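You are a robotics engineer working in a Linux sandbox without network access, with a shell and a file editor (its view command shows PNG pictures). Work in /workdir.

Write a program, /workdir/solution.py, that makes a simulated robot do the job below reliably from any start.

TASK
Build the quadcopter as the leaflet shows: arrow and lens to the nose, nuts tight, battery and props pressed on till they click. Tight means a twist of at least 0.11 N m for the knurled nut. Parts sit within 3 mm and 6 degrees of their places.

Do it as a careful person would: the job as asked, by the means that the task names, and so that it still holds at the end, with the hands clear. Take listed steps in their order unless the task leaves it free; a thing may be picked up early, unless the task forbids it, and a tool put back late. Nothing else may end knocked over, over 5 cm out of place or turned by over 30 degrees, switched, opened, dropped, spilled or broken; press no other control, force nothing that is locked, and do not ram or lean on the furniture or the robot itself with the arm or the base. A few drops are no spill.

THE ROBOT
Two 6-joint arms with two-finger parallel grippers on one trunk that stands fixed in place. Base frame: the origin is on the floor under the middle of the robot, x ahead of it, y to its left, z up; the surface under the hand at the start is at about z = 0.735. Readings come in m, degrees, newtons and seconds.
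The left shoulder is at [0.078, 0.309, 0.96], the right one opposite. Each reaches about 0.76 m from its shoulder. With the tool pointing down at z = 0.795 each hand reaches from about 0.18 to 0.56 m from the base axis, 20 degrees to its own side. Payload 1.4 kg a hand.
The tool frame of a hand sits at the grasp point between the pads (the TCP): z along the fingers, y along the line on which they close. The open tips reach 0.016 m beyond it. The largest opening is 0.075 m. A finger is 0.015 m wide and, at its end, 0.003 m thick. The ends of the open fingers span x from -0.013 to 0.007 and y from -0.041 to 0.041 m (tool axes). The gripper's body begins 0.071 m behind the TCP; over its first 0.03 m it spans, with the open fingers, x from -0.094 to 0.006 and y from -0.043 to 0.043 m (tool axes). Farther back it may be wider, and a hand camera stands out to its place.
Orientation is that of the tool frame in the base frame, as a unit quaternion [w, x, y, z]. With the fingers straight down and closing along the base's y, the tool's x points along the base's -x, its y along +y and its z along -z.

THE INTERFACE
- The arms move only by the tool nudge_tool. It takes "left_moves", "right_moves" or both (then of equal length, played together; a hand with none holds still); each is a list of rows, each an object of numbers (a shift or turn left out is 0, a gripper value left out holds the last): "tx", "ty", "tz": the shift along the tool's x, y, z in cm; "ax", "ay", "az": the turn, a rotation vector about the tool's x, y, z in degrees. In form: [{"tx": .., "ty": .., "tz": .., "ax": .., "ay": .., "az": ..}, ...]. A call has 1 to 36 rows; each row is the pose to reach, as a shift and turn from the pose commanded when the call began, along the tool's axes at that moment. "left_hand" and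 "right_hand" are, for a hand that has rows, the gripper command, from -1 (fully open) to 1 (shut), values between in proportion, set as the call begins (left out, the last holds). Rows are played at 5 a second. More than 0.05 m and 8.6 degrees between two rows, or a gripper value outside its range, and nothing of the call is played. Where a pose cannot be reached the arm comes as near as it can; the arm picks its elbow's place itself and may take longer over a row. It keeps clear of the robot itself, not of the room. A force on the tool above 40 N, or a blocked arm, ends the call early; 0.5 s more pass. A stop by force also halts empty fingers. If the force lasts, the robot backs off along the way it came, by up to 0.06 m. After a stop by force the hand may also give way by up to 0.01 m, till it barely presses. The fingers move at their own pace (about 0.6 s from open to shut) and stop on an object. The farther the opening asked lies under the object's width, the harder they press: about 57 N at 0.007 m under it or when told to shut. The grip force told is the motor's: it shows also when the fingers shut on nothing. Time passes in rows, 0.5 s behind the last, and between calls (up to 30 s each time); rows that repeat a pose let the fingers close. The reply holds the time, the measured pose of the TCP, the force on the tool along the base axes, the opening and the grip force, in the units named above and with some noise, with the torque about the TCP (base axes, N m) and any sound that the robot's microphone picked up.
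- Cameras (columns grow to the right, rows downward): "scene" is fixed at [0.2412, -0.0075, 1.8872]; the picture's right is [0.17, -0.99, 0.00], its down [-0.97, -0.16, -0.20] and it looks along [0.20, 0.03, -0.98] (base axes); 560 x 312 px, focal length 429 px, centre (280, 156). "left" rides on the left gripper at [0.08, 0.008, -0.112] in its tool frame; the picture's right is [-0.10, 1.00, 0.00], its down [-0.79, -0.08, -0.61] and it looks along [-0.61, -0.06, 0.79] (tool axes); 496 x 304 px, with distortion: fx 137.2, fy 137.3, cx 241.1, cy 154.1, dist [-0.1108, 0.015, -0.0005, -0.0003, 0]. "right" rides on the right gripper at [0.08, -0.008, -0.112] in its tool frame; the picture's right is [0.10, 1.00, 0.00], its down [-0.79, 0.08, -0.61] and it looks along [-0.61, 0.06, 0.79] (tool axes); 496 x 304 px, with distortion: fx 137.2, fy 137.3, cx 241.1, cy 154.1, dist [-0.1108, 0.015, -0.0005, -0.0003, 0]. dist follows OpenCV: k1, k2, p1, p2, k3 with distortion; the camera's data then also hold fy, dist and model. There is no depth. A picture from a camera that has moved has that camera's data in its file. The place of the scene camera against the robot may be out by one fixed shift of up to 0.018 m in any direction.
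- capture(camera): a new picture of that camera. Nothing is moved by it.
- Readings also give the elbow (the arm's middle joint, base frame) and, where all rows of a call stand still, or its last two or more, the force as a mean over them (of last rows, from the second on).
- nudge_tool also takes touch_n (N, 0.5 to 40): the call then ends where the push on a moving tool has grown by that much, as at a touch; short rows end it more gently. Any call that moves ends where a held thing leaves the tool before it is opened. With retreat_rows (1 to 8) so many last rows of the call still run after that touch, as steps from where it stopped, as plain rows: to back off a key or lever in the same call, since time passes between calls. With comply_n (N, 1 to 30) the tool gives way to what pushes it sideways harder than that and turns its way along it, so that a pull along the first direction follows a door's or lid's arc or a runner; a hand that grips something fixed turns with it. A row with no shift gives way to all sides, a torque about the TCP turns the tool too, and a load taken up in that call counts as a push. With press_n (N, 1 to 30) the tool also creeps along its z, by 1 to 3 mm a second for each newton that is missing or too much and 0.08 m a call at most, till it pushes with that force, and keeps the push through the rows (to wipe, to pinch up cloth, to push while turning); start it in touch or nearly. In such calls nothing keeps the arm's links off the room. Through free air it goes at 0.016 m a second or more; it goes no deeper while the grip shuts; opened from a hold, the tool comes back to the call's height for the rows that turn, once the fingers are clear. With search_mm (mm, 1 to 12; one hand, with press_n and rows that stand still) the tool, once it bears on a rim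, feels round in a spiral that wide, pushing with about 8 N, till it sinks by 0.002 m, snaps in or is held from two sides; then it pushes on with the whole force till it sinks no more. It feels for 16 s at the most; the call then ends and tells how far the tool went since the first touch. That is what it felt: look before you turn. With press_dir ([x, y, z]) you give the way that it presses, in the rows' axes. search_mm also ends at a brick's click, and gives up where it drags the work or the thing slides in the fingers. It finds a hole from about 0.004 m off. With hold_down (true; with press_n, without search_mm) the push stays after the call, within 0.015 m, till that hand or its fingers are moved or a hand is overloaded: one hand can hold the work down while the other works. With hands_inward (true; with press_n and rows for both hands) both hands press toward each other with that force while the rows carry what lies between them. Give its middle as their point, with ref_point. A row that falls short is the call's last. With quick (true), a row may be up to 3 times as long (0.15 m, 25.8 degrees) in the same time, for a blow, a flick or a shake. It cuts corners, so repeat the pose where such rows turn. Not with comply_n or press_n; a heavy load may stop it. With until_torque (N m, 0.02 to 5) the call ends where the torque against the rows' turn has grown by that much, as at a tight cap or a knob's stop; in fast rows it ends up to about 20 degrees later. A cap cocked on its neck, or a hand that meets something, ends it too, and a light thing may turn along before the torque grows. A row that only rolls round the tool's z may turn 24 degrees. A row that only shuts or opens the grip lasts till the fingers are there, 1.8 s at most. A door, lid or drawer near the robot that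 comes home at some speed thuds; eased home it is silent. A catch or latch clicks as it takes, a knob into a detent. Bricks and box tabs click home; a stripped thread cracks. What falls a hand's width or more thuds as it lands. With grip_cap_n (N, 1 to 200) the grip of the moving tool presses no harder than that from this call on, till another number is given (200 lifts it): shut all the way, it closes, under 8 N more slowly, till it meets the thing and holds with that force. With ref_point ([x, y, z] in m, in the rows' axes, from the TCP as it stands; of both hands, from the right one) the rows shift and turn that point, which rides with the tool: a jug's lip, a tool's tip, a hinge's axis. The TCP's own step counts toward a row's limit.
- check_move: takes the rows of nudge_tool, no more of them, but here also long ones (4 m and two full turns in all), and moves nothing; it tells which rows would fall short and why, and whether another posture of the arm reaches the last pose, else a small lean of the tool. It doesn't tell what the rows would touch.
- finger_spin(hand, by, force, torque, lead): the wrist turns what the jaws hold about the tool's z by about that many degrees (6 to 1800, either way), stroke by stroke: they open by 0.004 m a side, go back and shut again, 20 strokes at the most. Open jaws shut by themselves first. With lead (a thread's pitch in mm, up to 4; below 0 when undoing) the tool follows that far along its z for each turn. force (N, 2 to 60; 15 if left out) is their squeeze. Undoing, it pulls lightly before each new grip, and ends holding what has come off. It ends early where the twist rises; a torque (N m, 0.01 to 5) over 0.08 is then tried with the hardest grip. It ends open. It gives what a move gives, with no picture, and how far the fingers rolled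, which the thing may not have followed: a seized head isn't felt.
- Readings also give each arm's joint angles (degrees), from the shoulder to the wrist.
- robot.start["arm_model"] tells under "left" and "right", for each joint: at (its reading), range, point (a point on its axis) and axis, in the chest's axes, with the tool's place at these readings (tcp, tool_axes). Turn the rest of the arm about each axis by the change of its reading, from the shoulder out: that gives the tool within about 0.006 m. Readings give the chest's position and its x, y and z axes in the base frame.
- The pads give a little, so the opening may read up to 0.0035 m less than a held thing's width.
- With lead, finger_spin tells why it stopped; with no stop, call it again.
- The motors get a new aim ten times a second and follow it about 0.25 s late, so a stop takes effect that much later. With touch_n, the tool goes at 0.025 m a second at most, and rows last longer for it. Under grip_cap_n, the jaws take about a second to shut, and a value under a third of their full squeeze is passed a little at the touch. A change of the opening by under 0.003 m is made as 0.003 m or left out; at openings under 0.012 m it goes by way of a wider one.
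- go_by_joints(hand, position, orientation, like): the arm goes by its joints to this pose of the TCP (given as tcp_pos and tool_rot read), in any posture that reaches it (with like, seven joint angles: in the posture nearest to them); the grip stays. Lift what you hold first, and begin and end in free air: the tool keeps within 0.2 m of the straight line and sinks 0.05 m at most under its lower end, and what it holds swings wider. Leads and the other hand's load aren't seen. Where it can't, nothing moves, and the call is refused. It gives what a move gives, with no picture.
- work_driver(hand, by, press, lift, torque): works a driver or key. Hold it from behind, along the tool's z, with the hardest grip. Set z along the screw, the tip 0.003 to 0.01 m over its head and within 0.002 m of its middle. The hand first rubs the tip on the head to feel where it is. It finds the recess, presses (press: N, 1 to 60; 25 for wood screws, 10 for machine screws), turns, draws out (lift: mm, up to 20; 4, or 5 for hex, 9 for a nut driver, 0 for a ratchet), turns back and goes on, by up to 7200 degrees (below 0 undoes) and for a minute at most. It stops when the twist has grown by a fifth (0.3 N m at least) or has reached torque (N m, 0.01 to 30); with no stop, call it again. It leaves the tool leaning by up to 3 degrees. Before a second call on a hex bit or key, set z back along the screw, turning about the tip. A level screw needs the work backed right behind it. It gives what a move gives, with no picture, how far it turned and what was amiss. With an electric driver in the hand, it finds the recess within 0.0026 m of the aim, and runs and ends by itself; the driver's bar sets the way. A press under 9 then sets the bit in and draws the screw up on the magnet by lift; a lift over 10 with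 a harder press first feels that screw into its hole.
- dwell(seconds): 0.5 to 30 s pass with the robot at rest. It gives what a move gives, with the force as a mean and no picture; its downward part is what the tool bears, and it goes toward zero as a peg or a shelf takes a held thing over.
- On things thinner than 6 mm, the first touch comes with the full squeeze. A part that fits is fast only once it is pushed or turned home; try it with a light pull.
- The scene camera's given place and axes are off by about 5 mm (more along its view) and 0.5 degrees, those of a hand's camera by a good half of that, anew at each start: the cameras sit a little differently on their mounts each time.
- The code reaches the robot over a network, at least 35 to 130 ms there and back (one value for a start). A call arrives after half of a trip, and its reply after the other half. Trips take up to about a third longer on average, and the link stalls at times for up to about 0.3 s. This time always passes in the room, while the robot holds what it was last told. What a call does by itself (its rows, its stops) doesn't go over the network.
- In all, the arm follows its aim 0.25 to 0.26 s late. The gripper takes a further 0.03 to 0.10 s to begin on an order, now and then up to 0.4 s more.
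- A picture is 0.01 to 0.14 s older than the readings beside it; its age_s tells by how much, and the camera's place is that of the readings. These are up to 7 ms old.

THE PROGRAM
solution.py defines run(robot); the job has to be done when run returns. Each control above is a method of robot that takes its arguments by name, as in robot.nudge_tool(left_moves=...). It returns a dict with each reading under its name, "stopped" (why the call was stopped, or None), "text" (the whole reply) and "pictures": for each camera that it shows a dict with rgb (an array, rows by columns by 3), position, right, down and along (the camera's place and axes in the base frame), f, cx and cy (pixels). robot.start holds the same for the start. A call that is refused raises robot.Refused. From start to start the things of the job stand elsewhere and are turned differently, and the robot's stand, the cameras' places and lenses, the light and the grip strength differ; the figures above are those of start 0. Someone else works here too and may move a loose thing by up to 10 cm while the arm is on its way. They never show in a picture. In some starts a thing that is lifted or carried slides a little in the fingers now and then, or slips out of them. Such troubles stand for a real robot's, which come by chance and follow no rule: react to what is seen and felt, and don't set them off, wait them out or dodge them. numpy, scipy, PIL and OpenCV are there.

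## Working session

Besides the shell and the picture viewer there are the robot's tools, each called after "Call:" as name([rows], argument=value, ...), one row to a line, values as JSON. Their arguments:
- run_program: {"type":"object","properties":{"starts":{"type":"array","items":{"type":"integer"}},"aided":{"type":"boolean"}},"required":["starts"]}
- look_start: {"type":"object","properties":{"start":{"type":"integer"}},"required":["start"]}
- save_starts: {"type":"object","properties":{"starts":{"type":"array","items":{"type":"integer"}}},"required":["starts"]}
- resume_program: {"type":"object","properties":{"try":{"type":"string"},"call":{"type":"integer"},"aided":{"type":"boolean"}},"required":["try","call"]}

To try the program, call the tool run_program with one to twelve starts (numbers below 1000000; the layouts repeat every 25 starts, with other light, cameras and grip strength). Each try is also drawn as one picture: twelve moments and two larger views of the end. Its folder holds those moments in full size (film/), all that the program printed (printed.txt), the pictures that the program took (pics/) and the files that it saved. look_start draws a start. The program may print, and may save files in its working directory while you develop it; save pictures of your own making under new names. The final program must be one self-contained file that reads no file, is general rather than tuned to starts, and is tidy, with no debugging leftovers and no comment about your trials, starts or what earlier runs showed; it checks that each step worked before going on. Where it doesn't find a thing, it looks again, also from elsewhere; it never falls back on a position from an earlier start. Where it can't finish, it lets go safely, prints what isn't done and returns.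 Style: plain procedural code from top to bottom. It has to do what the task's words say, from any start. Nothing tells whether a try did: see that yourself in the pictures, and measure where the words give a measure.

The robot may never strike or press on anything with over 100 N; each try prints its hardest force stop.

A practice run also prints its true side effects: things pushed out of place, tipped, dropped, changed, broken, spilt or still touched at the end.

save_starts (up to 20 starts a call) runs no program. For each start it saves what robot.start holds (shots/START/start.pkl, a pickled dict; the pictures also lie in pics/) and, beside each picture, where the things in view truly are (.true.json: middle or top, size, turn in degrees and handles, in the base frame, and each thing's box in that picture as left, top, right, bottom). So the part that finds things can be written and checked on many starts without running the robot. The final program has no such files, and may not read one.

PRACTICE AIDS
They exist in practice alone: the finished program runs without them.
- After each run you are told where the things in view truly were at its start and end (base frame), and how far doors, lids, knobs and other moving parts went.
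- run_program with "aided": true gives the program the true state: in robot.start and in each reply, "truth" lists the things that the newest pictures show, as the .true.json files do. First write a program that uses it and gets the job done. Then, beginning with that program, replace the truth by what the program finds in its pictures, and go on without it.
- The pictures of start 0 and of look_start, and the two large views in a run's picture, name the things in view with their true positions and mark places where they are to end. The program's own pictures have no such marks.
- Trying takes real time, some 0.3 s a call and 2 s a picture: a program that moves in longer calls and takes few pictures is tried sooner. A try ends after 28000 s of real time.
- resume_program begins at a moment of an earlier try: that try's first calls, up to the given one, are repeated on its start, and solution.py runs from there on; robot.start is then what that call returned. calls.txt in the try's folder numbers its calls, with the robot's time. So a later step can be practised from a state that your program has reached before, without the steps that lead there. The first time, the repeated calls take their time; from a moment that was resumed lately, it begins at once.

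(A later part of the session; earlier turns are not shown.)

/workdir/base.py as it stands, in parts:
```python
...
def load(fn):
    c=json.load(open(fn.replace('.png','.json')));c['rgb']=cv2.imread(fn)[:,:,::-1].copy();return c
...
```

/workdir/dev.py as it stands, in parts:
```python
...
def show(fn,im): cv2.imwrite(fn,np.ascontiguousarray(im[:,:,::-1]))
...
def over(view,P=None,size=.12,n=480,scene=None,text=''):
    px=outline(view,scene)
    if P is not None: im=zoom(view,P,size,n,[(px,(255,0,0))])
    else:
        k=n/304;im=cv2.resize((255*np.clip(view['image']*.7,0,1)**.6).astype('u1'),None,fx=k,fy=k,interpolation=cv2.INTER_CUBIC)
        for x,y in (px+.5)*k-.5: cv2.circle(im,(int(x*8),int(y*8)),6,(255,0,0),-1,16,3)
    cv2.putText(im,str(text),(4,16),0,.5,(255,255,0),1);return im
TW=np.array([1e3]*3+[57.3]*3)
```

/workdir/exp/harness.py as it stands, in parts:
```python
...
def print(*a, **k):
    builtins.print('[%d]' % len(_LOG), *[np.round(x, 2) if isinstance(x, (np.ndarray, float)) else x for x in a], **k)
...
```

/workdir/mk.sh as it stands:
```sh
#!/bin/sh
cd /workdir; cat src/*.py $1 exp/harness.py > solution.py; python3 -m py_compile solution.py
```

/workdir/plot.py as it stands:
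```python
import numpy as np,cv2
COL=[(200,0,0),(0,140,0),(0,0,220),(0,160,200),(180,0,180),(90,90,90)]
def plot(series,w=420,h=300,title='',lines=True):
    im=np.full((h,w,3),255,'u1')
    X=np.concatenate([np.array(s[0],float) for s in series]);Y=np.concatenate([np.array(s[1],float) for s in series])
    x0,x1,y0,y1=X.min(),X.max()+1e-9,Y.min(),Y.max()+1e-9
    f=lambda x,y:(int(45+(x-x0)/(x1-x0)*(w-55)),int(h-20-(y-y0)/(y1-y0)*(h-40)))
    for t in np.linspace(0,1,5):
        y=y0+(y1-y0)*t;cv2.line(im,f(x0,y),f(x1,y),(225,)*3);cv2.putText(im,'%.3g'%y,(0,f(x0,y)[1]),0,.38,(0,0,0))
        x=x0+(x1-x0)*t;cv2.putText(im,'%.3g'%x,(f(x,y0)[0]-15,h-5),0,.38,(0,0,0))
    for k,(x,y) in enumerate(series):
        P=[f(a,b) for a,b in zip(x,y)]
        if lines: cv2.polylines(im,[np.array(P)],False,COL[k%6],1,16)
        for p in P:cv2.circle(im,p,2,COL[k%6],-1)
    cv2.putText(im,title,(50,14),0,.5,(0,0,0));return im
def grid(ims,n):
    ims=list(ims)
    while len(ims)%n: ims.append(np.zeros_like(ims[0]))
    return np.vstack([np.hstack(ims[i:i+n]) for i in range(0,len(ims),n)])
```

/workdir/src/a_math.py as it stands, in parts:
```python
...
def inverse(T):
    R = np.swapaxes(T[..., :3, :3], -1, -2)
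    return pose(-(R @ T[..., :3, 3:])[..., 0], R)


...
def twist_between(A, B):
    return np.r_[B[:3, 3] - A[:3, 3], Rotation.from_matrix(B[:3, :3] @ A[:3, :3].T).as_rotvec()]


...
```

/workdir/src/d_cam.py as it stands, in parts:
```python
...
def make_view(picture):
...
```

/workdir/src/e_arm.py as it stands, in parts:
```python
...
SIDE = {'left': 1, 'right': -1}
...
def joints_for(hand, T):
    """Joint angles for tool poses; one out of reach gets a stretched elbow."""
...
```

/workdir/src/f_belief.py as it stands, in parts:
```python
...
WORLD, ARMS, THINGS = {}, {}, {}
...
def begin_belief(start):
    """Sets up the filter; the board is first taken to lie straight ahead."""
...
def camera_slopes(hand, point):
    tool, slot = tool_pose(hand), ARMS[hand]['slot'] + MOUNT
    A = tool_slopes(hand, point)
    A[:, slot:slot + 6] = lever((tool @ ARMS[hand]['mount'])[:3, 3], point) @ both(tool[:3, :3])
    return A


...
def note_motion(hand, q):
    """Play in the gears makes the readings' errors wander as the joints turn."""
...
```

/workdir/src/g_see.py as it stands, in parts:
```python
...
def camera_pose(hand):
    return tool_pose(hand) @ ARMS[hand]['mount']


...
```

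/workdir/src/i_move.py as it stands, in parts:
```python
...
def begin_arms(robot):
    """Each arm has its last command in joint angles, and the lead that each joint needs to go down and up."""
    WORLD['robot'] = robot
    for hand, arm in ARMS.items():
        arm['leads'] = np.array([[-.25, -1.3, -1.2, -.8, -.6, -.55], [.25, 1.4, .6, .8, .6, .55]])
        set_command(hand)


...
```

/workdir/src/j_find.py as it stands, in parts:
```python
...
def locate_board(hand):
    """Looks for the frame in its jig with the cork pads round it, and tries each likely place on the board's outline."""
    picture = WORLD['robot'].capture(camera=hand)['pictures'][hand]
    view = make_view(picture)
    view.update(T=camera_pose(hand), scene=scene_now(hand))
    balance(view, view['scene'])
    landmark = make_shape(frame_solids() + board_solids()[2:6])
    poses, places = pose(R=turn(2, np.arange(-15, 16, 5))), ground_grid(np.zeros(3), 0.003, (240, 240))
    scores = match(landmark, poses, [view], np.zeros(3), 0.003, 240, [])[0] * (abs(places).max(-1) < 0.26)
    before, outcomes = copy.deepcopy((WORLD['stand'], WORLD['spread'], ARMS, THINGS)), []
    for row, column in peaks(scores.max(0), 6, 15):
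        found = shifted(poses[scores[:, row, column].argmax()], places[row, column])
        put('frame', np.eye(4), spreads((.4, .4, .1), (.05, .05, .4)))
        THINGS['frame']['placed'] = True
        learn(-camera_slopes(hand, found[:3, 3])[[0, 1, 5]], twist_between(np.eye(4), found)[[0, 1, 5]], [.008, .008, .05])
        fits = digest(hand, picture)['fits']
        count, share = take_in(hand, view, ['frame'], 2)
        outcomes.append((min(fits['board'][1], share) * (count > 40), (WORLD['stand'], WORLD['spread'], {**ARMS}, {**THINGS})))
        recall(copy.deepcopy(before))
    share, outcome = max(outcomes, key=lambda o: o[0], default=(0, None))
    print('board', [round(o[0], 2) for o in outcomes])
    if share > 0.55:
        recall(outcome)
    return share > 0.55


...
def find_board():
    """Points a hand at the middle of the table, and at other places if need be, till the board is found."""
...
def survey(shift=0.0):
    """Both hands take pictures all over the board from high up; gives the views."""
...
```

```bash
cd /workdir; stat -c '%y %n' runs/010*/log.pkl; cat >> dev.py <<'EOF'
import types
def unpack(r):
    if isinstance(r,str): return r
    r=dict(r)
    if r.get('pictures'): r['pictures']={c:{**p,'rgb':cv2.imdecode(p['rgb'],1)} for c,p in r['pictures'].items()}
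    return r
class Refused(Exception): pass
class End(Exception): pass
POS=[0]
def fake(run,stop=10**9):
    start,log=pickle.load(open(glob.glob(f'/workdir/runs/{run}*/log.pkl')[0],'rb'))[:2];POS[0]=0
    def wrap(name):
        def call(**kw):
            if POS[0]>=min(len(log),stop): raise End('end')
            n,k,r=log[POS[0]]
            if n!=name: raise End(f'diverged at {POS[0]}: {n} logged, {name} asked')
            POS[0]+=1
            if isinstance(r,str): raise Refused(r)
            return unpack(r)
        return call
    return types.SimpleNamespace(start=unpack(start),Refused=Refused,log=log,**{n:wrap(n) for n in('nudge_tool','capture','go_by_joints','check_move','finger_spin','dwell')})
EOF
cat > t.py <<'EOF'
from dev import *
_d=digest
def digest(hand,picture):
    note_motion(hand, joints_for(hand, make_view(picture)['T'] @ inverse(ARMS[hand]['given_mount'])))
    T=camera_pose(hand);A=camera_slopes(hand,T[:3,3]);sd=np.sqrt(np.diag(A@WORLD['spread']@A.T));v=_d(hand,picture)
    print(hand,twist_between(T,v['T'])*TW,sd*TW,np.round(v['fits']['fingers'],2),WORLD['stand'][:3,3]*1e3);return v
for run in ('010_start0',):
    robot=fake(run);begin_belief(robot.start);begin_arms(robot);find_board();views=survey()
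    for h in SIDE: print(ARMS[h]['errors'][:18],ARMS[h]['errors'][18:]*[*TW,1])
    print(twist_between(np.eye(4),WORLD['stand'])*TW)
show('v/a.png',grid([over(v,n=380) for v in views[1::2]],3))
EOF
python3 t.py
```

```text
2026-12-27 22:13:34.028357939 +0000 runs/010_start0/log.pkl
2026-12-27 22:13:32.221311588 +0000 runs/010_start21/log.pkl
board [np.float64(0.74), np.float64(0.09), 0, np.float64(0.12), np.float64(0.14), 0]
[ 1.24  0.1  -0.32  1.06  2.3   1.65 -0.04  0.02  0.   -0.01 -0.26  0.    0.    0.04 -0.01  0.09  0.09  0.  ] [ 4.79  0.12 -2.6  -0.32 -0.17  0.19  0.08]
[-0.36  0.34 -0.08  2.01  0.93  3.85  0.03  0.01  0.03  0.   -0.29  0.05  0.    0.04  0.01  0.07  0.03 -0.  ] [-3.83 -0.91  2.42  0.08 -0.26 -0.45  0.06]
[-506.59   16.44 -750.63   -0.13   -0.81    0.54]
```

View /workdir/v/a.png

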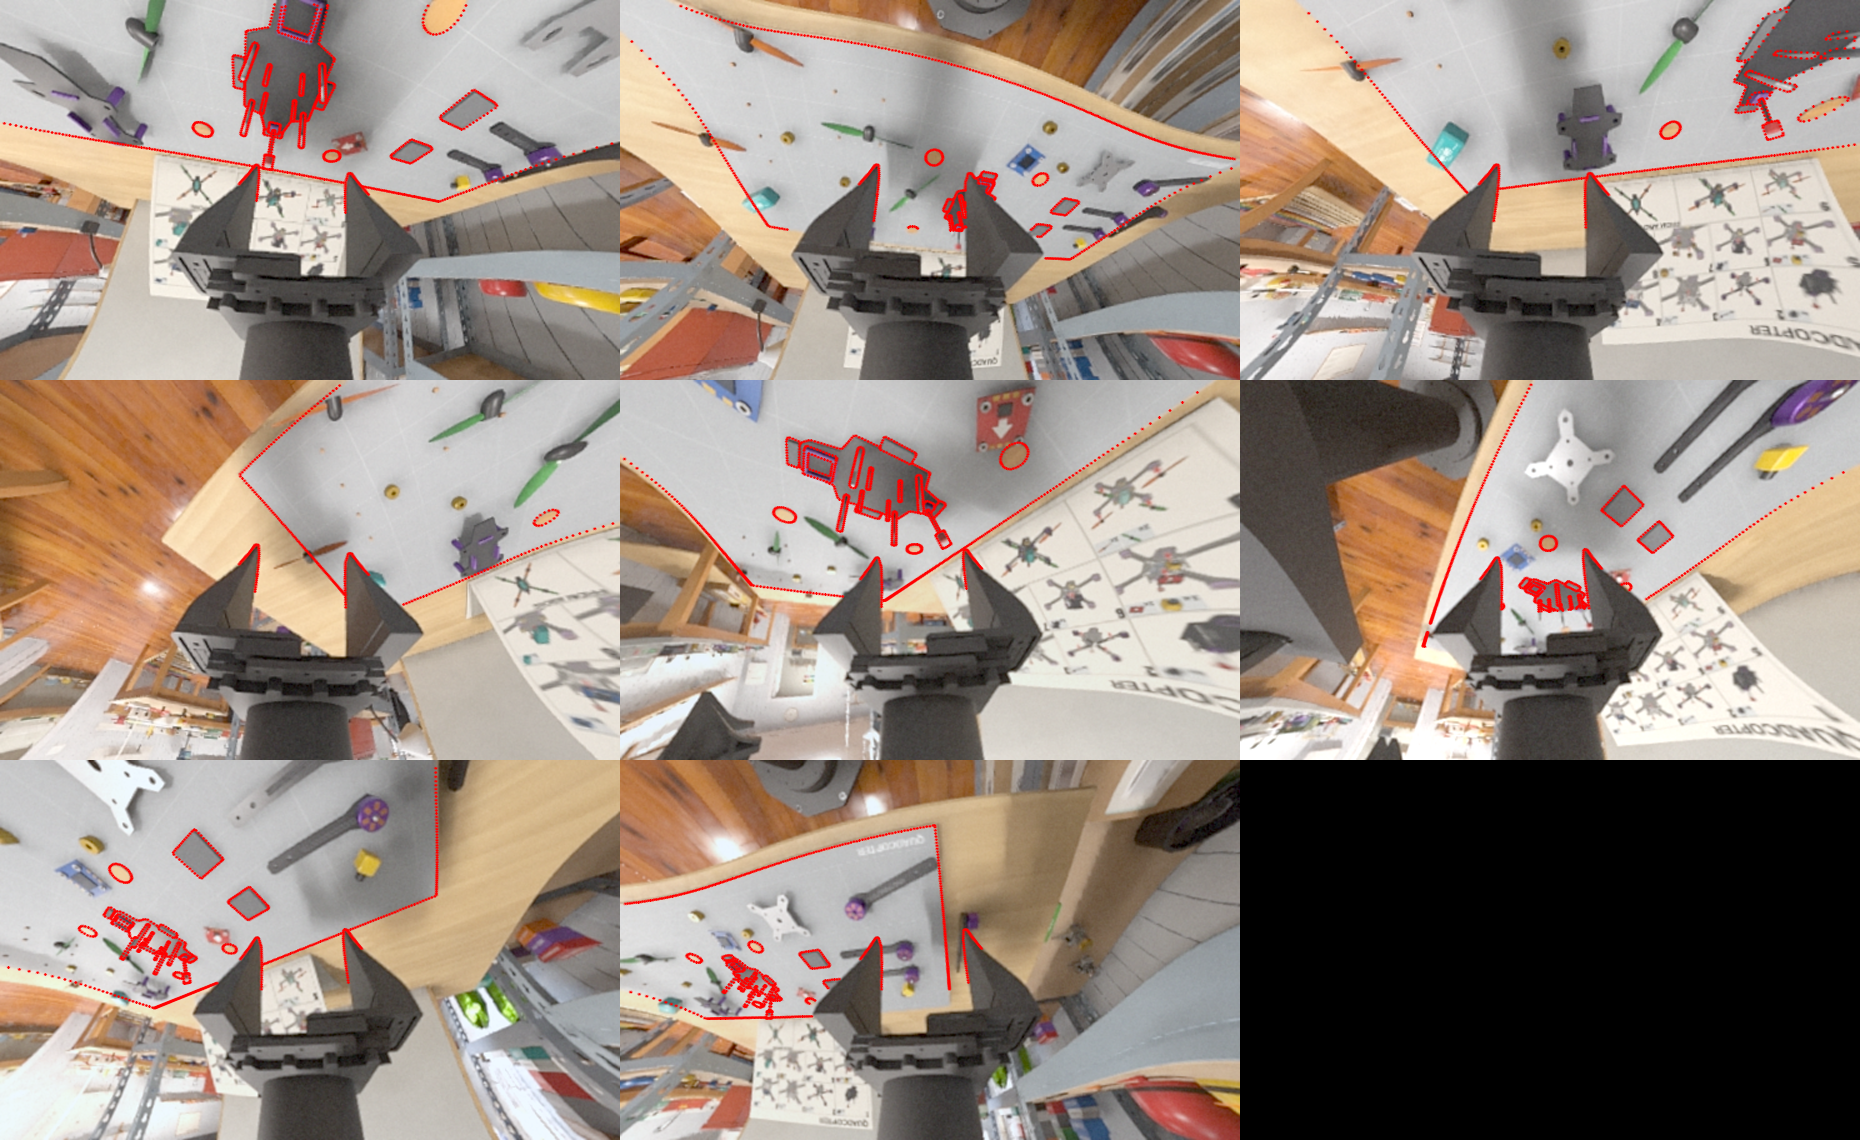

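```bash
cd /workdir && sed -i '1s/.*/exec(open("dev.py").read())/; $d' t.py && python3 t.py; cat > exp/s1.py <<'EOF'
def run(robot):
    begin_belief(robot.start)
    begin_arms(robot)
    print(find_board())
    views = survey()
    print(min(v['fits']['board'][1] for v in views), WORLD['stand'][:3,3]*1e3)
EOF
sed -i "s/print('board', \[round(o\[0\], 2) for o in outcomes\])/print('board', np.array([o[0] for o in outcomes]))/" src/j_find.py; ./mk.sh exp/s1.py
```

```text
left [ -3.81 -11.22   1.64   2.05  -0.98   1.43] [15.82 14.72 16.3   2.94  3.27  2.41] [64.37  0.86] [-530.39   10.48 -747.06]
left [-0.04 -0.78  0.57  0.22 -0.   -0.02] [16.06 14.72 16.35  2.95  3.27  2.4 ] [62.44  0.86] [-526.53 -158.35 -747.  ]
left [0.82 0.03 0.44 0.16 0.03 0.01] [15.87 15.58 16.55  2.97  3.26  2.39] [40.85  0.82] [-341.22 -151.32 -747.  ]
left [ 0.42 -0.26  0.55  0.22 -0.08 -0.01] [15.53 14.95 16.42  2.96  3.26  2.41] [66.39  0.87] [-545.08   13.64 -747.  ]
left [ 0.25 -0.52  0.52  0.2   0.01 -0.01] [16.2  14.06 16.4   2.95  3.27  2.4 ] [57.71  0.88] [-465.81 -164.08 -747.  ]
left [-0.05 -1.24  0.54  0.12  0.13 -0.03] [16.63 14.8  16.43  2.93  3.29  2.39] [32.9   0.86] [-344.66 -174.11 -747.  ]
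board [np.float64(0.74), np.float64(0.09), 0, np.float64(0.12), np.float64(0.14), 0]
right [ 4.64 12.56 -1.24 -2.94  0.24 -3.27] [14.31 14.69 16.28  3.11  3.11  4.53] [68.81  0.99] [-522.57   24.51 -746.4 ]
right [ 0.17 -0.39  0.37  0.58 -0.16  0.39] [2.37 3.96 2.04 0.83 0.59 0.49] [56.27  1.  ] [-522.51   21.63 -746.6 ]
right [ 2.21 -0.01  1.78  0.58  0.24 -0.36] [2.23 2.31 1.84 0.4  0.48 0.43] [69.09  1.  ] [-519.81   14.14 -746.73]
right [-1.14  0.63 -0.29 -0.04  0.1  -0.34] [1.82 1.52 2.46 0.4  0.55 0.41] [54.4   0.96] [-518.86   14.31 -746.82]
right [-0.23  1.67 -0.26  0.5   0.06 -0.08] [1.56 1.37 1.48 0.32 0.44 0.4 ] [70.32  0.96] [-516.12   14.72 -747.69]
right [ 0.12  0.39  1.01  0.56 -0.11  0.15] [1.46 1.77 2.02 0.34 0.49 0.38] [70.4  1. ] [-514.46   14.87 -748.45]
right [-0.71 -0.65 -0.52  0.44 -0.09 -0.34] [1.53 1.8  1.91 0.35 0.43 0.38] [70.36  1.  ] [-512.62   15.32 -748.91]
right [-0.1   2.15 -0.4   0.66 -0.12  0.03] [1.53 1.55 1.53 0.37 0.47 0.38] [64.81  1.  ] [-509.56   16.54 -750.01]
left [-0.16 -0.47 -0.93  0.28 -0.21 -0.05] [2.08 1.82 2.56 0.56 0.56 0.51] [47.87  0.92] [-508.91   16.7  -750.02]
left [ 0.75  1.91 -0.51  0.08  0.21  0.31] [1.67 2.21 2.19 0.42 0.55 0.42] [58.37  0.93] [-508.45   16.86 -749.98]
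left [-0.79 -0.6   0.23 -0.16  0.03 -0.17] [1.25 1.67 1.62 0.38 0.42 0.39] [64.11  0.98] [-508.59   16.57 -749.76]
left [ 1.21 -0.22  0.9   0.09 -0.02  0.35] [1.68 1.54 2.07 0.4  0.48 0.39] [66.03  1.  ] [-508.8    16.63 -750.04]
left [-0.33  0.2   0.21 -0.18  0.01 -0.13] [1.47 1.3  1.56 0.32 0.47 0.39] [46.79  0.67] [-508.43   16.44 -750.09]
left [ 0.47 -0.8   0.42 -0.17 -0.08  0.07] [1.24 1.71 1.87 0.33 0.47 0.38] [66.    0.98] [-507.75   17.29 -750.15]
left [-0.65  0.71 -0.03 -0.24  0.1   0.09] [1.12 1.72 1.49 0.32 0.38 0.37] [58.41  1.  ] [-507.42   16.65 -750.42]
left [ 0.13 -0.17 -0.49 -0.28 -0.07 -0.  ] [1.42 1.33 1.51 0.34 0.48 0.38] [65.97  0.84] [-506.59   16.44 -750.63]
[ 1.24  0.1  -0.32  1.06  2.3   1.65 -0.04  0.02  0.   -0.01 -0.26  0.    0.    0.04 -0.01  0.09  0.09  0.  ] [ 4.79  0.12 -2.6  -0.32 -0.17  0.19  0.08]
[-0.36  0.34 -0.08  2.01  0.93  3.85  0.03  0.01  0.03  0.   -0.29  0.05  0.    0.04  0.01  0.07  0.03 -0.  ] [-3.83 -0.91  2.42  0.08 -0.26 -0.45  0.06]
[-506.59   16.44 -750.63   -0.13   -0.81    0.54]
```

Call:
run_program(starts=[1,2,3,4,5,6,7,8,9,10,11,12])

```text
start 1: the program ran to its end; ended at 75 s after 38 calls; force stops 0; side effects: none; picture: runs/011_start1/film.png
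truly, at the start (base frame, m): motor arm middle [0.355, 0.305, 0.762], turned 90.0 degrees; motor arm middle [0.457, 0.421, 0.762], turned -2.0 degrees; motor arm middle [0.479, 0.305, 0.762], turned 90.0 degrees; motor arm middle [0.596, 0.182, 0.762], turned 83.0 degrees; arm clamp plate middle [0.385, 0.18, 0.757], turned -90.0 degrees; motor driver board middle [0.327, -0.037, 0.751], turned -151.0 degrees; autopilot board middle [0.54, 0.071, 0.751], turned -103.0 degrees; nose camera middle [0.614, 0.364, 0.758], turned -1.0 degrees; top deck middle [0.592, -0.23, 0.766], turned -90.0 degrees; knurled nut middle [0.513, -0.226, 0.753], turned -177.0 degrees; knurled nut middle [0.345, -0.155, 0.753], turned 28.0 degrees; clip-in battery middle [0.584, -0.445, 0.761], turned -159.0 degrees; orange push-on prop middle [0.335, -0.382, 0.754], turned -91.0 degrees; green push-on prop middle [0.501, -0.124, 0.754], turned -154.0 degrees; orange push-on prop middle [0.513, -0.338, 0.754], turned 91.0 degrees; green push-on prop middle [0.453, -0.383, 0.754], turned 106.0 degrees
truly, at the end (base frame, m): motor arm middle [0.355, 0.305, 0.762], turned 90.0 degrees; motor arm middle [0.457, 0.421, 0.762], turned -2.0 degrees; motor arm middle [0.479, 0.305, 0.762], turned 90.0 degrees; motor arm middle [0.596, 0.182, 0.762], turned 83.0 degrees; arm clamp plate middle [0.385, 0.18, 0.757], turned -90.0 degrees; motor driver board middle [0.327, -0.037, 0.751], turned -151.0 degrees; autopilot board middle [0.54, 0.071, 0.751], turned -103.0 degrees; nose camera middle [0.614, 0.364, 0.758], turned -1.0 degrees; top deck middle [0.592, -0.23, 0.766], turned -90.0 degrees; knurled nut middle [0.447, 0.043, 0.753], turned -40.0 degrees; knurled nut middle [0.513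, -0.226, 0.753], turned -177.0 degrees; knurled nut middle [0.345, -0.155, 0.753], turned 28.0 degrees; knurled nut middle [0.391, -0.216, 0.753], turned 58.0 degrees; clip-in battery middle [0.584, -0.445, 0.761], turned -159.0 degrees; orange push-on prop middle [0.335, -0.382, 0.754], turned -91.0 degrees; green push-on prop middle [0.501, -0.124, 0.754], turned -154.0 degrees
[5] board [0.79 0.11 0.   0.15 0.15 0.  ]
[5] True
[38] 0.8 [-519.23   17.68 -749.92]
[38] real 79 s cpu 4 s

start 2: the program ran to its end; ended at 83 s after 39 calls; force stops 0; side effects: none; picture: runs/011_start2/film.png
truly, at the start (base frame, m): motor arm middle [0.307, -0.021, 0.762], turned 159.0 degrees; motor arm middle [0.328, 0.414, 0.758], turned -98.0 degrees; motor arm middle [0.451, 0.058, 0.762], turned 174.0 degrees; motor arm middle [0.546, 0.298, 0.762], turned 2.0 degrees; arm clamp plate middle [0.335, 0.13, 0.757], turned -90.0 degrees; motor driver board middle [0.47, 0.132, 0.756], turned 79.0 degrees; autopilot board middle [0.511, 0.234, 0.751], turned 92.0 degrees; nose camera middle [0.632, -0.071, 0.758], turned -80.0 degrees; top deck middle [0.542, -0.28, 0.766], turned -90.0 degrees; knurled nut middle [0.434, -0.004, 0.753], turned -96.0 degrees; knurled nut middle [0.335, -0.163, 0.753], turned -45.0 degrees; knurled nut middle [0.48, -0.145, 0.753], turned -2.0 degrees; knurled nut middle [0.399, -0.181, 0.753], turned -133.0 degrees; clip-in battery middle [0.503, -0.356, 0.761], turned 108.0 degrees; orange push-on prop middle [0.305, -0.303, 0.755], turned -156.0 degrees; green push-on prop middle [0.392, -0.425, 0.757], turned -90.0 degrees
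truly, at the end (base frame, m): motor arm middle [0.307, -0.021, 0.762], turned 159.0 degrees; motor arm middle [0.328, 0.414, 0.758], turned -98.0 degrees; motor arm middle [0.451, 0.058, 0.762], turned 174.0 degrees; motor arm middle [0.546, 0.298, 0.762], turned 2.0 degrees; arm clamp plate middle [0.335, 0.13, 0.757], turned -90.0 degrees; motor driver board middle [0.47, 0.132, 0.756], turned 79.0 degrees; autopilot board middle [0.511, 0.234, 0.751], turned 92.0 degrees; nose camera middle [0.632, -0.071, 0.758], turned -80.0 degrees; top deck middle [0.542, -0.28, 0.766], turned -90.0 degrees; knurled nut middle [0.434, -0.004, 0.753], turned -96.0 degrees; knurled nut middle [0.335, -0.163, 0.753], turned -45.0 degrees; knurled nut middle [0.48, -0.145, 0.753], turned -2.0 degrees; knurled nut middle [0.399, -0.181, 0.753], turned -133.0 degrees; clip-in battery middle [0.503, -0.356, 0.761], turned 108.0 degrees; orange push-on prop middle [0.305, -0.303, 0.755], turned -156.0 degrees; green push-on prop middle [0.392, -0.425, 0.757], turned -90.0 degrees
[5] board [0.76 0.13 0.   0.   0.   0.  ]
[5] True
[39] 0.79 [-463.86   71.26 -749.93]
[39] real 85 s cpu 4 s

start 3: the program ran to its end; ended at 74 s after 38 calls; force stops 0; side effects: none; picture: runs/011_start3/film.png
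truly, at the start (base frame, m): motor arm middle [0.373, 0.47, 0.762], turned -96.0 degrees; motor arm middle [0.458, 0.55, 0.762], turned -82.0 degrees; motor arm middle [0.529, 0.405, 0.762], turned 90.0 degrees; motor arm middle [0.622, 0.536, 0.761], turned 169.0 degrees; arm clamp plate middle [0.435, 0.28, 0.757], turned -90.0 degrees; motor driver board middle [0.485, 0.19, 0.753], turned 149.0 degrees; autopilot board middle [0.605, 0.289, 0.756], turned 118.0 degrees; nose camera middle [0.591, 0.459, 0.758], turned 74.0 degrees; top deck middle [0.593, -0.105, 0.766], turned 168.0 degrees; knurled nut middle [0.449, -0.368, 0.753], turned -106.0 degrees; knurled nut middle [0.446, 0.108, 0.753], turned -73.0 degrees; clip-in battery middle [0.613, -0.238, 0.761], turned 152.0 degrees; orange push-on prop middle [0.4, -0.275, 0.757], turned -90.0 degrees; green push-on prop middle [0.497, -0.297, 0.754], turned 83.0 degrees; orange push-on prop middle [0.538, -0.275, 0.757], turned -90.0 degrees; green push-on prop middle [0.43, 0.003, 0.754], turned -41.0 degrees
truly, at the end (base frame, m): motor arm middle [0.373, 0.47, 0.762], turned -95.0 degrees; motor arm middle [0.458, 0.55, 0.762], turned -82.0 degrees; motor arm middle [0.529, 0.405, 0.762], turned 90.0 degrees; motor arm middle [0.622, 0.536, 0.761], turned 169.0 degrees; arm clamp plate middle [0.435, 0.28, 0.757], turned -90.0 degrees; motor driver board middle [0.485, 0.19, 0.753], turned 149.0 degrees; autopilot board middle [0.605, 0.289, 0.756], turned 118.0 degrees; nose camera middle [0.591, 0.459, 0.758], turned 74.0 degrees; top deck middle [0.64, -0.124, 0.766], turned 166.0 degrees; knurled nut middle [0.446, 0.108, 0.753], turned -72.0 degrees; knurled nut middle [0.439, -0.093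, 0.753], turned -115.0 degrees; knurled nut middle [0.56, -0.017, 0.753], turned -123.0 degrees; clip-in battery middle [0.613, -0.238, 0.761], turned 152.0 degrees; orange push-on prop middle [0.4, -0.275, 0.757], turned -90.0 degrees; green push-on prop middle [0.497, -0.297, 0.754], turned 83.0 degrees; orange push-on prop middle [0.538, -0.275, 0.757], turned -90.0 degrees
[5] board [0.78 0.   0.   0.   0.   0.  ]
[5] True
[38] 0.77 [-566.77  -76.9  -750.84]
[38] real 80 s cpu 4 s

start 4: the program ran to its end; ended at 74 s after 38 calls; force stops 0; side effects: none; picture: runs/011_start4/film.png
truly, at the start (base frame, m): motor arm middle [0.39, 0.448, 0.762], turned 94.0 degrees; motor arm middle [0.467, 0.355, 0.762], turned 90.0 degrees; motor arm middle [0.529, 0.355, 0.762], turned 90.0 degrees; motor arm middle [0.591, 0.355, 0.762], turned 90.0 degrees; arm clamp plate middle [0.435, 0.23, 0.757], turned -90.0 degrees; motor driver board middle [0.554, 0.198, 0.754], turned -96.0 degrees; autopilot board middle [0.636, 0.205, 0.754], turned -128.0 degrees; nose camera middle [0.703, 0.419, 0.758], turned -174.0 degrees; top deck middle [0.613, -0.128, 0.766], turned -3.0 degrees; clip-in battery middle [0.632, -0.345, 0.761], turned 125.0 degrees; orange push-on prop middle [0.442, -0.429, 0.745], turned -10.0 degrees; green push-on prop middle [0.374, -0.293, 0.754], turned -60.0 degrees; orange push-on prop middle [0.421, -0.085, 0.754], turned -35.0 degrees; green push-on prop middle [0.446, -0.325, 0.757], turned -90.0 degrees; grey project board middle [0.555, 0.03, 0.745], turned -90.0 degrees
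truly, at the end (base frame, m): motor arm middle [0.39, 0.448, 0.762], turned 94.0 degrees; motor arm middle [0.467, 0.355, 0.762], turned 90.0 degrees; motor arm middle [0.529, 0.355, 0.762], turned 90.0 degrees; motor arm middle [0.591, 0.355, 0.762], turned 90.0 degrees; arm clamp plate middle [0.435, 0.23, 0.757], turned -90.0 degrees; motor driver board middle [0.554, 0.198, 0.754], turned -96.0 degrees; autopilot board middle [0.636, 0.205, 0.754], turned -128.0 degrees; nose camera middle [0.703, 0.419, 0.758], turned -174.0 degrees; top deck middle [0.613, -0.128, 0.766], turned -3.0 degrees; knurled nut middle [0.379, -0.153, 0.753], turned 96.0 degrees; knurled nut middle [0.514, -0.061, 0.753], turned 142.0 degrees; knurled nut middle [0.432, 0.073, 0.753], turned 84.0 degrees; knurled nut middle [0.497, 0.111, 0.753], turned 177.0 degrees; clip-in battery middle [0.632, -0.345, 0.761], turned 125.0 degrees; orange push-on prop middle [0.442, -0.429, 0.745], turned -10.0 degrees; green push-on prop middle [0.374, -0.293, 0.754], turned -60.0 degrees
[5] board [0.74 0.   0.   0.   0.   0.1 ]
[5] True
[38] 0.79 [-574.81  -28.91 -749.68]
[38] real 78 s cpu 4 s

start 5: the program ran to its end; ended at 84 s after 39 calls; force stops 0; side effects: none; picture: runs/011_start5/film.png
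truly, at the start (base frame, m): motor arm middle [0.31, -0.038, 0.762], turned 1.0 degrees; motor arm middle [0.475, 0.351, 0.762], turned 180.0 degrees; motor arm middle [0.32, 0.357, 0.762], turned -88.0 degrees; motor arm middle [0.491, 0.255, 0.762], turned 90.0 degrees; arm clamp plate middle [0.335, 0.13, 0.757], turned -90.0 degrees; motor driver board middle [0.317, -0.097, 0.751], turned -2.0 degrees; autopilot board middle [0.515, 0.13, 0.757], turned -90.0 degrees; nose camera middle [0.531, 0.073, 0.758], turned -32.0 degrees; top deck middle [0.521, -0.247, 0.766], turned -171.0 degrees; knurled nut middle [0.335, -0.21, 0.753], turned -117.0 degrees; knurled nut middle [0.27, -0.125, 0.753], turned -80.0 degrees; knurled nut middle [0.316, -0.165, 0.753], turned -74.0 degrees; knurled nut middle [0.314, -0.487, 0.753], turned -125.0 degrees; clip-in battery middle [0.53, -0.373, 0.761], turned 48.0 degrees; orange push-on prop middle [0.385, -0.408, 0.755], turned -80.0 degrees; green push-on prop middle [0.476, -0.503, 0.754], turned -85.0 degrees
truly, at the end (base frame, m): motor arm middle [0.31, -0.038, 0.762], turned 1.0 degrees; motor arm middle [0.475, 0.351, 0.762], turned 180.0 degrees; motor arm middle [0.32, 0.357, 0.762], turned -88.0 degrees; motor arm middle [0.491, 0.255, 0.762], turned 90.0 degrees; arm clamp plate middle [0.335, 0.13, 0.757], turned -90.0 degrees; motor driver board middle [0.317, -0.097, 0.751], turned -2.0 degrees; autopilot board middle [0.515, 0.13, 0.757], turned -90.0 degrees; nose camera middle [0.531, 0.073, 0.758], turned -32.0 degrees; top deck middle [0.521, -0.247, 0.766], turned -171.0 degrees; knurled nut middle [0.335, -0.21, 0.753], turned -117.0 degrees; knurled nut middle [0.27, -0.125, 0.753],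 turned -80.0 degrees; knurled nut middle [0.316, -0.165, 0.753], turned -74.0 degrees; knurled nut middle [0.314, -0.487, 0.753], turned -125.0 degrees; clip-in battery middle [0.53, -0.373, 0.761], turned 48.0 degrees; orange push-on prop middle [0.385, -0.408, 0.755], turned -80.0 degrees; green push-on prop middle [0.476, -0.503, 0.754], turned -85.0 degrees
[5] board [0.74 0.   0.   0.11 0.   0.  ]
[5] True
[39] 0.79 [-454.51   66.75 -749.72]
[39] real 84 s cpu 4 s

start 6: the program ran to its end; ended at 82 s after 39 calls; force stops 0; side effects: none; picture: runs/011_start6/film.png
truly, at the start (base frame, m): motor arm middle [0.384, 0.252, 0.762], turned 84.0 degrees; motor arm middle [0.405, 0.36, 0.762], turned 3.0 degrees; motor arm middle [0.47, 0.26, 0.762], turned -106.0 degrees; motor arm middle [0.686, 0.309, 0.762], turned -167.0 degrees; arm clamp plate middle [0.385, 0.13, 0.757], turned -90.0 degrees; motor driver board middle [0.323, 0.052, 0.751], turned 160.0 degrees; autopilot board middle [0.541, 0.109, 0.754], turned 17.0 degrees; nose camera middle [0.595, 0.18, 0.758], turned -81.0 degrees; top deck middle [0.549, -0.296, 0.766], turned 88.0 degrees; knurled nut middle [0.459, -0.231, 0.753], turned -76.0 degrees; knurled nut middle [0.368, -0.339, 0.753], turned -3.0 degrees; knurled nut middle [0.391, 0.023, 0.753], turned -117.0 degrees; knurled nut middle [0.314, -0.023, 0.753], turned 93.0 degrees; clip-in battery middle [0.579, -0.492, 0.761], turned 69.0 degrees; orange push-on prop middle [0.336, -0.467, 0.754], turned -54.0 degrees; green push-on prop middle [0.45, -0.484, 0.754], turned 100.0 degrees
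truly, at the end (base frame, m): motor arm middle [0.384, 0.252, 0.762], turned 84.0 degrees; motor arm middle [0.405, 0.36, 0.762], turned 3.0 degrees; motor arm middle [0.47, 0.26, 0.762], turned -106.0 degrees; motor arm middle [0.686, 0.309, 0.762], turned -167.0 degrees; arm clamp plate middle [0.385, 0.13, 0.757], turned -90.0 degrees; motor driver board middle [0.323, 0.052, 0.751], turned 160.0 degrees; autopilot board middle [0.541, 0.109, 0.754], turned 17.0 degrees; nose camera middle [0.595, 0.18, 0.758], turned -81.0 degrees; top deck middle [0.549, -0.296, 0.766], turned 88.0 degrees; knurled nut middle [0.459, -0.231, 0.753], turned -76.0 degrees; knurled nut middle [0.368, -0.339, 0.753], turned -3.0 degrees; knurled nut middle [0.391, 0.023, 0.753], turned -117.0 degrees; knurled nut middle [0.314, -0.023, 0.753], turned 93.0 degrees; clip-in battery middle [0.579, -0.492, 0.761], turned 69.0 degrees; orange push-on prop middle [0.336, -0.467, 0.754], turned -54.0 degrees; green push-on prop middle [0.45, -0.484, 0.754], turned 100.0 degrees
[5] board [0.77 0.08 0.08 0.14 0.   0.  ]
[5] True
[39] 0.81 [-511.61   68.75 -748.85]
[39] real 79 s cpu 4 s

start 7: the program ran to its end; ended at 84 s after 39 calls; force stops 0; side effects: none; picture: runs/011_start7/film.png
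truly, at the start (base frame, m): motor arm middle [0.335, 0.186, 0.762], turned 151.0 degrees; motor arm middle [0.342, 0.341, 0.762], turned -147.0 degrees; motor arm middle [0.429, 0.205, 0.762], turned 90.0 degrees; motor arm middle [0.502, 0.287, 0.762], turned -91.0 degrees; arm clamp plate middle [0.335, 0.08, 0.757], turned -90.0 degrees; motor driver board middle [0.351, -0.041, 0.751], turned -81.0 degrees; autopilot board middle [0.536, -0.001, 0.751], turned 14.0 degrees; nose camera middle [0.556, 0.105, 0.758], turned -61.0 degrees; top deck middle [0.542, -0.33, 0.766], turned -90.0 degrees; knurled nut middle [0.333, -0.193, 0.753], turned 125.0 degrees; knurled nut middle [0.295, -0.032, 0.753], turned -150.0 degrees; knurled nut middle [0.285, -0.577, 0.743], turned 0.0 degrees; knurled nut middle [0.271, -0.323, 0.753], turned 178.0 degrees; clip-in battery middle [0.492, -0.518, 0.761], turned -17.0 degrees; orange push-on prop middle [0.261, -0.452, 0.754], turned -87.0 degrees; green push-on prop middle [0.31, -0.281, 0.754], turned 0.0 degrees
truly, at the end (base frame, m): motor arm middle [0.335, 0.186, 0.762], turned 151.0 degrees; motor arm middle [0.342, 0.341, 0.762], turned -147.0 degrees; motor arm middle [0.429, 0.205, 0.762], turned 90.0 degrees; motor arm middle [0.502, 0.287, 0.762], turned -91.0 degrees; arm clamp plate middle [0.335, 0.08, 0.757], turned -90.0 degrees; motor driver board middle [0.351, -0.041, 0.751], turned -81.0 degrees; autopilot board middle [0.536, -0.001, 0.751], turned 14.0 degrees; nose camera middle [0.556, 0.105, 0.758], turned -61.0 degrees; top deck middle [0.542, -0.33, 0.766], turned -90.0 degrees; knurled nut middle [0.333, -0.193, 0.753], turned 125.0 degrees; knurled nut middle [0.295, -0.032,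 0.753], turned -150.0 degrees; knurled nut middle [0.285, -0.577, 0.743], turned 0.0 degrees; knurled nut middle [0.271, -0.323, 0.753], turned 178.0 degrees; clip-in battery middle [0.492, -0.518, 0.761], turned -17.0 degrees; orange push-on prop middle [0.261, -0.452, 0.754], turned -87.0 degrees; green push-on prop middle [0.31, -0.281, 0.754], turned 0.0 degrees
[5] board [0.76 0.11 0.   0.28 0.   0.  ]
[5] True
[39] 0.81 [-462.6   122.99 -749.26]
[39] real 81 s cpu 4 s

start 8: the program ran to its end; ended at 76 s after 38 calls; force stops 0; side effects: none; picture: runs/011_start8/film.png
truly, at the start (base frame, m): motor arm middle [0.487, 0.41, 0.746], turned 4.0 degrees; motor arm middle [0.601, 0.254, 0.762], turned 117.0 degrees; motor arm middle [0.414, 0.287, 0.762], turned -176.0 degrees; motor arm middle [0.712, 0.344, 0.762], turned -90.0 degrees; arm clamp plate middle [0.435, 0.13, 0.757], turned -90.0 degrees; motor driver board middle [0.393, -0.021, 0.751], turned 27.0 degrees; autopilot board middle [0.636, 0.06, 0.751], turned -57.0 degrees; nose camera middle [0.595, 0.362, 0.758], turned 14.0 degrees; top deck middle [0.642, -0.28, 0.766], turned -90.0 degrees; clip-in battery middle [0.637, -0.478, 0.761], turned -144.0 degrees; orange push-on prop middle [0.562, -0.186, 0.754], turned -156.0 degrees; green push-on prop middle [0.52, -0.518, 0.754], turned 1.0 degrees; orange push-on prop middle [0.54, -0.332, 0.754], turned 117.0 degrees; green push-on prop middle [0.446, -0.425, 0.757], turned -90.0 degrees; grey project board middle [0.555, -0.07, 0.745], turned -90.0 degrees; quadcopter bottom plate middle [0.579, -0.07, 0.772], turned -90.0 degrees
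truly, at the end (base frame, m): motor arm middle [0.487, 0.41, 0.746], turned 4.0 degrees; motor arm middle [0.601, 0.254, 0.762], turned 117.0 degrees; motor arm middle [0.414, 0.287, 0.762], turned -176.0 degrees; motor arm middle [0.712, 0.344, 0.762], turned -90.0 degrees; arm clamp plate middle [0.435, 0.13, 0.757], turned -90.0 degrees; motor driver board middle [0.393, -0.021, 0.751], turned 27.0 degrees; autopilot board middle [0.636, 0.06, 0.751], turned -57.0 degrees; nose camera middle [0.595, 0.362, 0.758], turned 14.0 degrees; top deck middle [0.642, -0.28, 0.766], turned -90.0 degrees; knurled nut middle [0.394, -0.209, 0.753], turned 83.0 degrees; knurled nut middle [0.346, -0.227, 0.743], turned 88.0 degrees; knurled nut middle [0.413, -0.33, 0.753], turned 66.0 degrees; clip-in battery middle [0.637, -0.478, 0.761], turned -144.0 degrees; orange push-on prop middle [0.562, -0.186, 0.754], turned -156.0 degrees; green push-on prop middle [0.52, -0.518, 0.754], turned 1.0 degrees; orange push-on prop middle [0.54, -0.332, 0.754], turned 117.0 degrees
[5] board [0.66 0.   0.15 0.12 0.   0.24]
[5] True
[38] 0.77 [-554.99   66.37 -752.6 ]
[38] real 82 s cpu 4 s

start 9: the program ran to its end; ended at 79 s after 39 calls; force stops 0; side effects: none; picture: runs/011_start9/film.png
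truly, at the start (base frame, m): motor arm middle [0.409, 0.364, 0.762], turned 97.0 degrees; motor arm middle [0.512, 0.391, 0.762], turned 62.0 degrees; motor arm middle [0.555, 0.073, 0.762], turned -27.0 degrees; motor arm middle [0.636, 0.427, 0.762], turned -111.0 degrees; arm clamp plate middle [0.435, 0.18, 0.757], turned -90.0 degrees; motor driver board middle [0.57, -0.117, 0.751], turned -104.0 degrees; autopilot board middle [0.615, 0.18, 0.757], turned -90.0 degrees; nose camera middle [0.64, 0.253, 0.758], turned 21.0 degrees; top deck middle [0.619, -0.247, 0.766], turned 169.0 degrees; knurled nut middle [0.398, -0.061, 0.753], turned 169.0 degrees; knurled nut middle [0.345, -0.044, 0.743], turned -102.0 degrees; knurled nut middle [0.368, 0.015, 0.753], turned -91.0 degrees; knurled nut middle [0.388, -0.135, 0.753], turned -168.0 degrees; clip-in battery middle [0.597, -0.398, 0.761], turned 165.0 degrees; orange push-on prop middle [0.4, -0.375, 0.757], turned -90.0 degrees; green push-on prop middle [0.486, -0.253, 0.754], turned 153.0 degrees
truly, at the end (base frame, m): motor arm middle [0.409, 0.364, 0.762], turned 97.0 degrees; motor arm middle [0.512, 0.391, 0.762], turned 62.0 degrees; motor arm middle [0.555, 0.073, 0.762], turned -27.0 degrees; motor arm middle [0.636, 0.427, 0.762], turned -111.0 degrees; arm clamp plate middle [0.435, 0.18, 0.757], turned -90.0 degrees; motor driver board middle [0.57, -0.117, 0.751], turned -104.0 degrees; autopilot board middle [0.615, 0.18, 0.757], turned -90.0 degrees; nose camera middle [0.64, 0.253, 0.758], turned 21.0 degrees; top deck middle [0.619, -0.247, 0.766], turned 169.0 degrees; knurled nut middle [0.398, -0.061, 0.753], turned 169.0 degrees; knurled nut middle [0.345, -0.044, 0.743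], turned -102.0 degrees; knurled nut middle [0.368, 0.015, 0.753], turned -91.0 degrees; knurled nut middle [0.388, -0.135, 0.753], turned -168.0 degrees; clip-in battery middle [0.597, -0.398, 0.761], turned 165.0 degrees; orange push-on prop middle [0.4, -0.375, 0.757], turned -90.0 degrees; green push-on prop middle [0.486, -0.253, 0.754], turned 153.0 degrees
[5] board [0.77 0.11 0.08 0.   0.   0.  ]
[5] True
[39] 0.82 [-561.71   17.19 -750.95]
[39] real 78 s cpu 4 s

start 10: the program ran to its end; ended at 78 s after 38 calls; force stops 0; side effects: none; picture: runs/011_start10/film.png
truly, at the start (base frame, m): motor arm middle [0.354, -0.05, 0.762], turned -91.0 degrees; motor arm middle [0.367, 0.205, 0.762], turned 90.0 degrees; motor arm middle [0.44, 0.205, 0.762], turned -99.0 degrees; motor arm middle [0.491, 0.205, 0.762], turned 90.0 degrees; arm clamp plate middle [0.335, 0.08, 0.757], turned -90.0 degrees; motor driver board middle [0.31, 0.261, 0.751], turned 103.0 degrees; autopilot board middle [0.544, 0.038, 0.751], turned -57.0 degrees; nose camera middle [0.536, 0.27, 0.758], turned -129.0 degrees; top deck middle [0.499, -0.245, 0.766], turned 121.0 degrees; knurled nut middle [0.309, -0.061, 0.753], turned 10.0 degrees; knurled nut middle [0.359, -0.229, 0.753], turned -34.0 degrees; knurled nut middle [0.455, -0.056, 0.753], turned 165.0 degrees; knurled nut middle [0.264, -0.229, 0.753], turned 23.0 degrees; clip-in battery middle [0.528, -0.425, 0.761], turned 99.0 degrees; orange push-on prop middle [0.26, -0.544, 0.754], turned -106.0 degrees; green push-on prop middle [0.491, -0.564, 0.754], turned 71.0 degrees
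truly, at the end (base frame, m): motor arm middle [0.354, -0.05, 0.762], turned -91.0 degrees; motor arm middle [0.367, 0.205, 0.762], turned 90.0 degrees; motor arm middle [0.44, 0.205, 0.762], turned -99.0 degrees; motor arm middle [0.491, 0.205, 0.762], turned 90.0 degrees; arm clamp plate middle [0.335, 0.08, 0.757], turned -90.0 degrees; motor driver board middle [0.31, 0.261, 0.751], turned 103.0 degrees; autopilot board middle [0.544, 0.038, 0.751], turned -57.0 degrees; nose camera middle [0.536, 0.27, 0.758], turned -129.0 degrees; top deck middle [0.499, -0.245, 0.766], turned 121.0 degrees; knurled nut middle [0.309, -0.061, 0.753], turned 10.0 degrees; knurled nut middle [0.359, -0.229, 0.753], turned -34.0 degrees; knurled nut middle [0.455, -0.056, 0.753], turned 165.0 degrees; knurled nut middle [0.264, -0.229, 0.753], turned 23.0 degrees; clip-in battery middle [0.528, -0.425, 0.761], turned 99.0 degrees; orange push-on prop middle [0.26, -0.544, 0.754], turned -106.0 degrees; green push-on prop middle [0.491, -0.564, 0.754], turned 71.0 degrees
[5] board [0.82 0.14 0.   0.16 0.   0.  ]
[5] True
[38] 0.82 [-467.14  126.18 -748.29]
[38] real 82 s cpu 4 s

start 11: the program ran to its end; ended at 84 s after 39 calls; force stops 0; side effects: none; picture: runs/011_start11/film.png
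truly, at the start (base frame, m): motor arm middle [0.305, 0.305, 0.762], turned 90.0 degrees; motor arm middle [0.367, 0.305, 0.762], turned 90.0 degrees; motor arm middle [0.457, 0.282, 0.762], turned -130.0 degrees; motor arm middle [0.548, 0.393, 0.762], turned -20.0 degrees; arm clamp plate middle [0.335, 0.18, 0.757], turned -90.0 degrees; motor driver board middle [0.349, 0.059, 0.751], turned 28.0 degrees; autopilot board middle [0.515, 0.18, 0.757], turned -90.0 degrees; nose camera middle [0.538, 0.24, 0.758], turned -6.0 degrees; top deck middle [0.542, -0.23, 0.766], turned -90.0 degrees; knurled nut middle [0.354, -0.15, 0.753], turned 104.0 degrees; knurled nut middle [0.267, 0.03, 0.753], turned -158.0 degrees; knurled nut middle [0.266, -0.105, 0.753], turned -19.0 degrees; clip-in battery middle [0.505, -0.353, 0.761], turned 31.0 degrees; orange push-on prop middle [0.3, -0.375, 0.757], turned -90.0 degrees; green push-on prop middle [0.393, -0.253, 0.754], turned -22.0 degrees; orange push-on prop middle [0.348, -0.4, 0.754], turned 88.0 degrees
truly, at the end (base frame, m): motor arm middle [0.305, 0.305, 0.762], turned 90.0 degrees; motor arm middle [0.367, 0.305, 0.762], turned 90.0 degrees; motor arm middle [0.457, 0.282, 0.762], turned -130.0 degrees; motor arm middle [0.548, 0.393, 0.762], turned -20.0 degrees; arm clamp plate middle [0.335, 0.18, 0.757], turned -90.0 degrees; motor driver board middle [0.349, 0.059, 0.751], turned 28.0 degrees; autopilot board middle [0.515, 0.18, 0.757], turned -90.0 degrees; nose camera middle [0.538, 0.24, 0.758], turned -6.0 degrees; top deck middle [0.542, -0.23, 0.766], turned -90.0 degrees; knurled nut middle [0.354, -0.15, 0.753], turned 104.0 degrees; knurled nut middle [0.267, 0.03, 0.753], turned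 -158.0 degrees; knurled nut middle [0.48, 0.1, 0.753], turned -169.0 degrees; knurled nut middle [0.266, -0.105, 0.753], turned -19.0 degrees; clip-in battery middle [0.505, -0.353, 0.761], turned 31.0 degrees; orange push-on prop middle [0.3, -0.375, 0.757], turned -90.0 degrees; green push-on prop middle [0.393, -0.253, 0.754], turned -22.0 degrees
[5] board [0.78 0.18 0.   0.   0.   0.  ]
[5] True
[39] 0.82 [-449.68   18.28 -751.55]
[39] real 84 s cpu 4 s

start 12: the program ran to its end; ended at 80 s after 39 calls; force stops 0; side effects: none; picture: runs/011_start12/film.png
truly, at the start (base frame, m): motor arm middle [0.365, 0.358, 0.762], turned -90.0 degrees; motor arm middle [0.417, 0.255, 0.762], turned 90.0 degrees; motor arm middle [0.479, 0.255, 0.762], turned 90.0 degrees; motor arm middle [0.541, 0.255, 0.762], turned 90.0 degrees; arm clamp plate middle [0.385, 0.13, 0.757], turned -90.0 degrees; motor driver board middle [0.39, 0.046, 0.751], turned -18.0 degrees; autopilot board middle [0.614, 0.335, 0.751], turned -175.0 degrees; nose camera middle [0.598, 0.275, 0.758], turned 121.0 degrees; top deck middle [0.534, -0.262, 0.766], turned -70.0 degrees; knurled nut middle [0.328, -0.318, 0.753], turned -157.0 degrees; knurled nut middle [0.338, -0.166, 0.753], turned 161.0 degrees; knurled nut middle [0.452, 0.033, 0.753], turned -164.0 degrees; knurled nut middle [0.331, -0.065, 0.753], turned -86.0 degrees; clip-in battery middle [0.567, -0.377, 0.761], turned 136.0 degrees; orange push-on prop middle [0.327, -0.462, 0.754], turned -124.0 degrees; green push-on prop middle [0.442, -0.425, 0.757], turned -90.0 degrees
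truly, at the end (base frame, m): motor arm middle [0.365, 0.358, 0.762], turned -90.0 degrees; motor arm middle [0.417, 0.255, 0.762], turned 90.0 degrees; motor arm middle [0.479, 0.255, 0.762], turned 90.0 degrees; motor arm middle [0.541, 0.255, 0.762], turned 90.0 degrees; arm clamp plate middle [0.385, 0.13, 0.757], turned -90.0 degrees; motor driver board middle [0.39, 0.046, 0.751], turned -18.0 degrees; autopilot board middle [0.614, 0.335, 0.751], turned -175.0 degrees; nose camera middle [0.598, 0.275, 0.758], turned 121.0 degrees; top deck middle [0.534, -0.262, 0.766], turned -70.0 degrees; knurled nut middle [0.328, -0.318, 0.753], turned -157.0 degrees; knurled nut middle [0.338, -0.166, 0.753], turned 161.0 degrees; knurled nut middle [0.452, 0.033, 0.753], turned -164.0 degrees; knurled nut middle [0.331, -0.065, 0.753], turned -86.0 degrees; clip-in battery middle [0.567, -0.377, 0.761], turned 136.0 degrees; orange push-on prop middle [0.327, -0.462, 0.754], turned -124.0 degrees; green push-on prop middle [0.442, -0.425, 0.757], turned -90.0 degrees
[5] board [0.73 0.1  0.09 0.07 0.   0.  ]
[5] True
[39] 0.76 [-523.7    73.8  -751.96]
[39] real 84 s cpu 4 s
```

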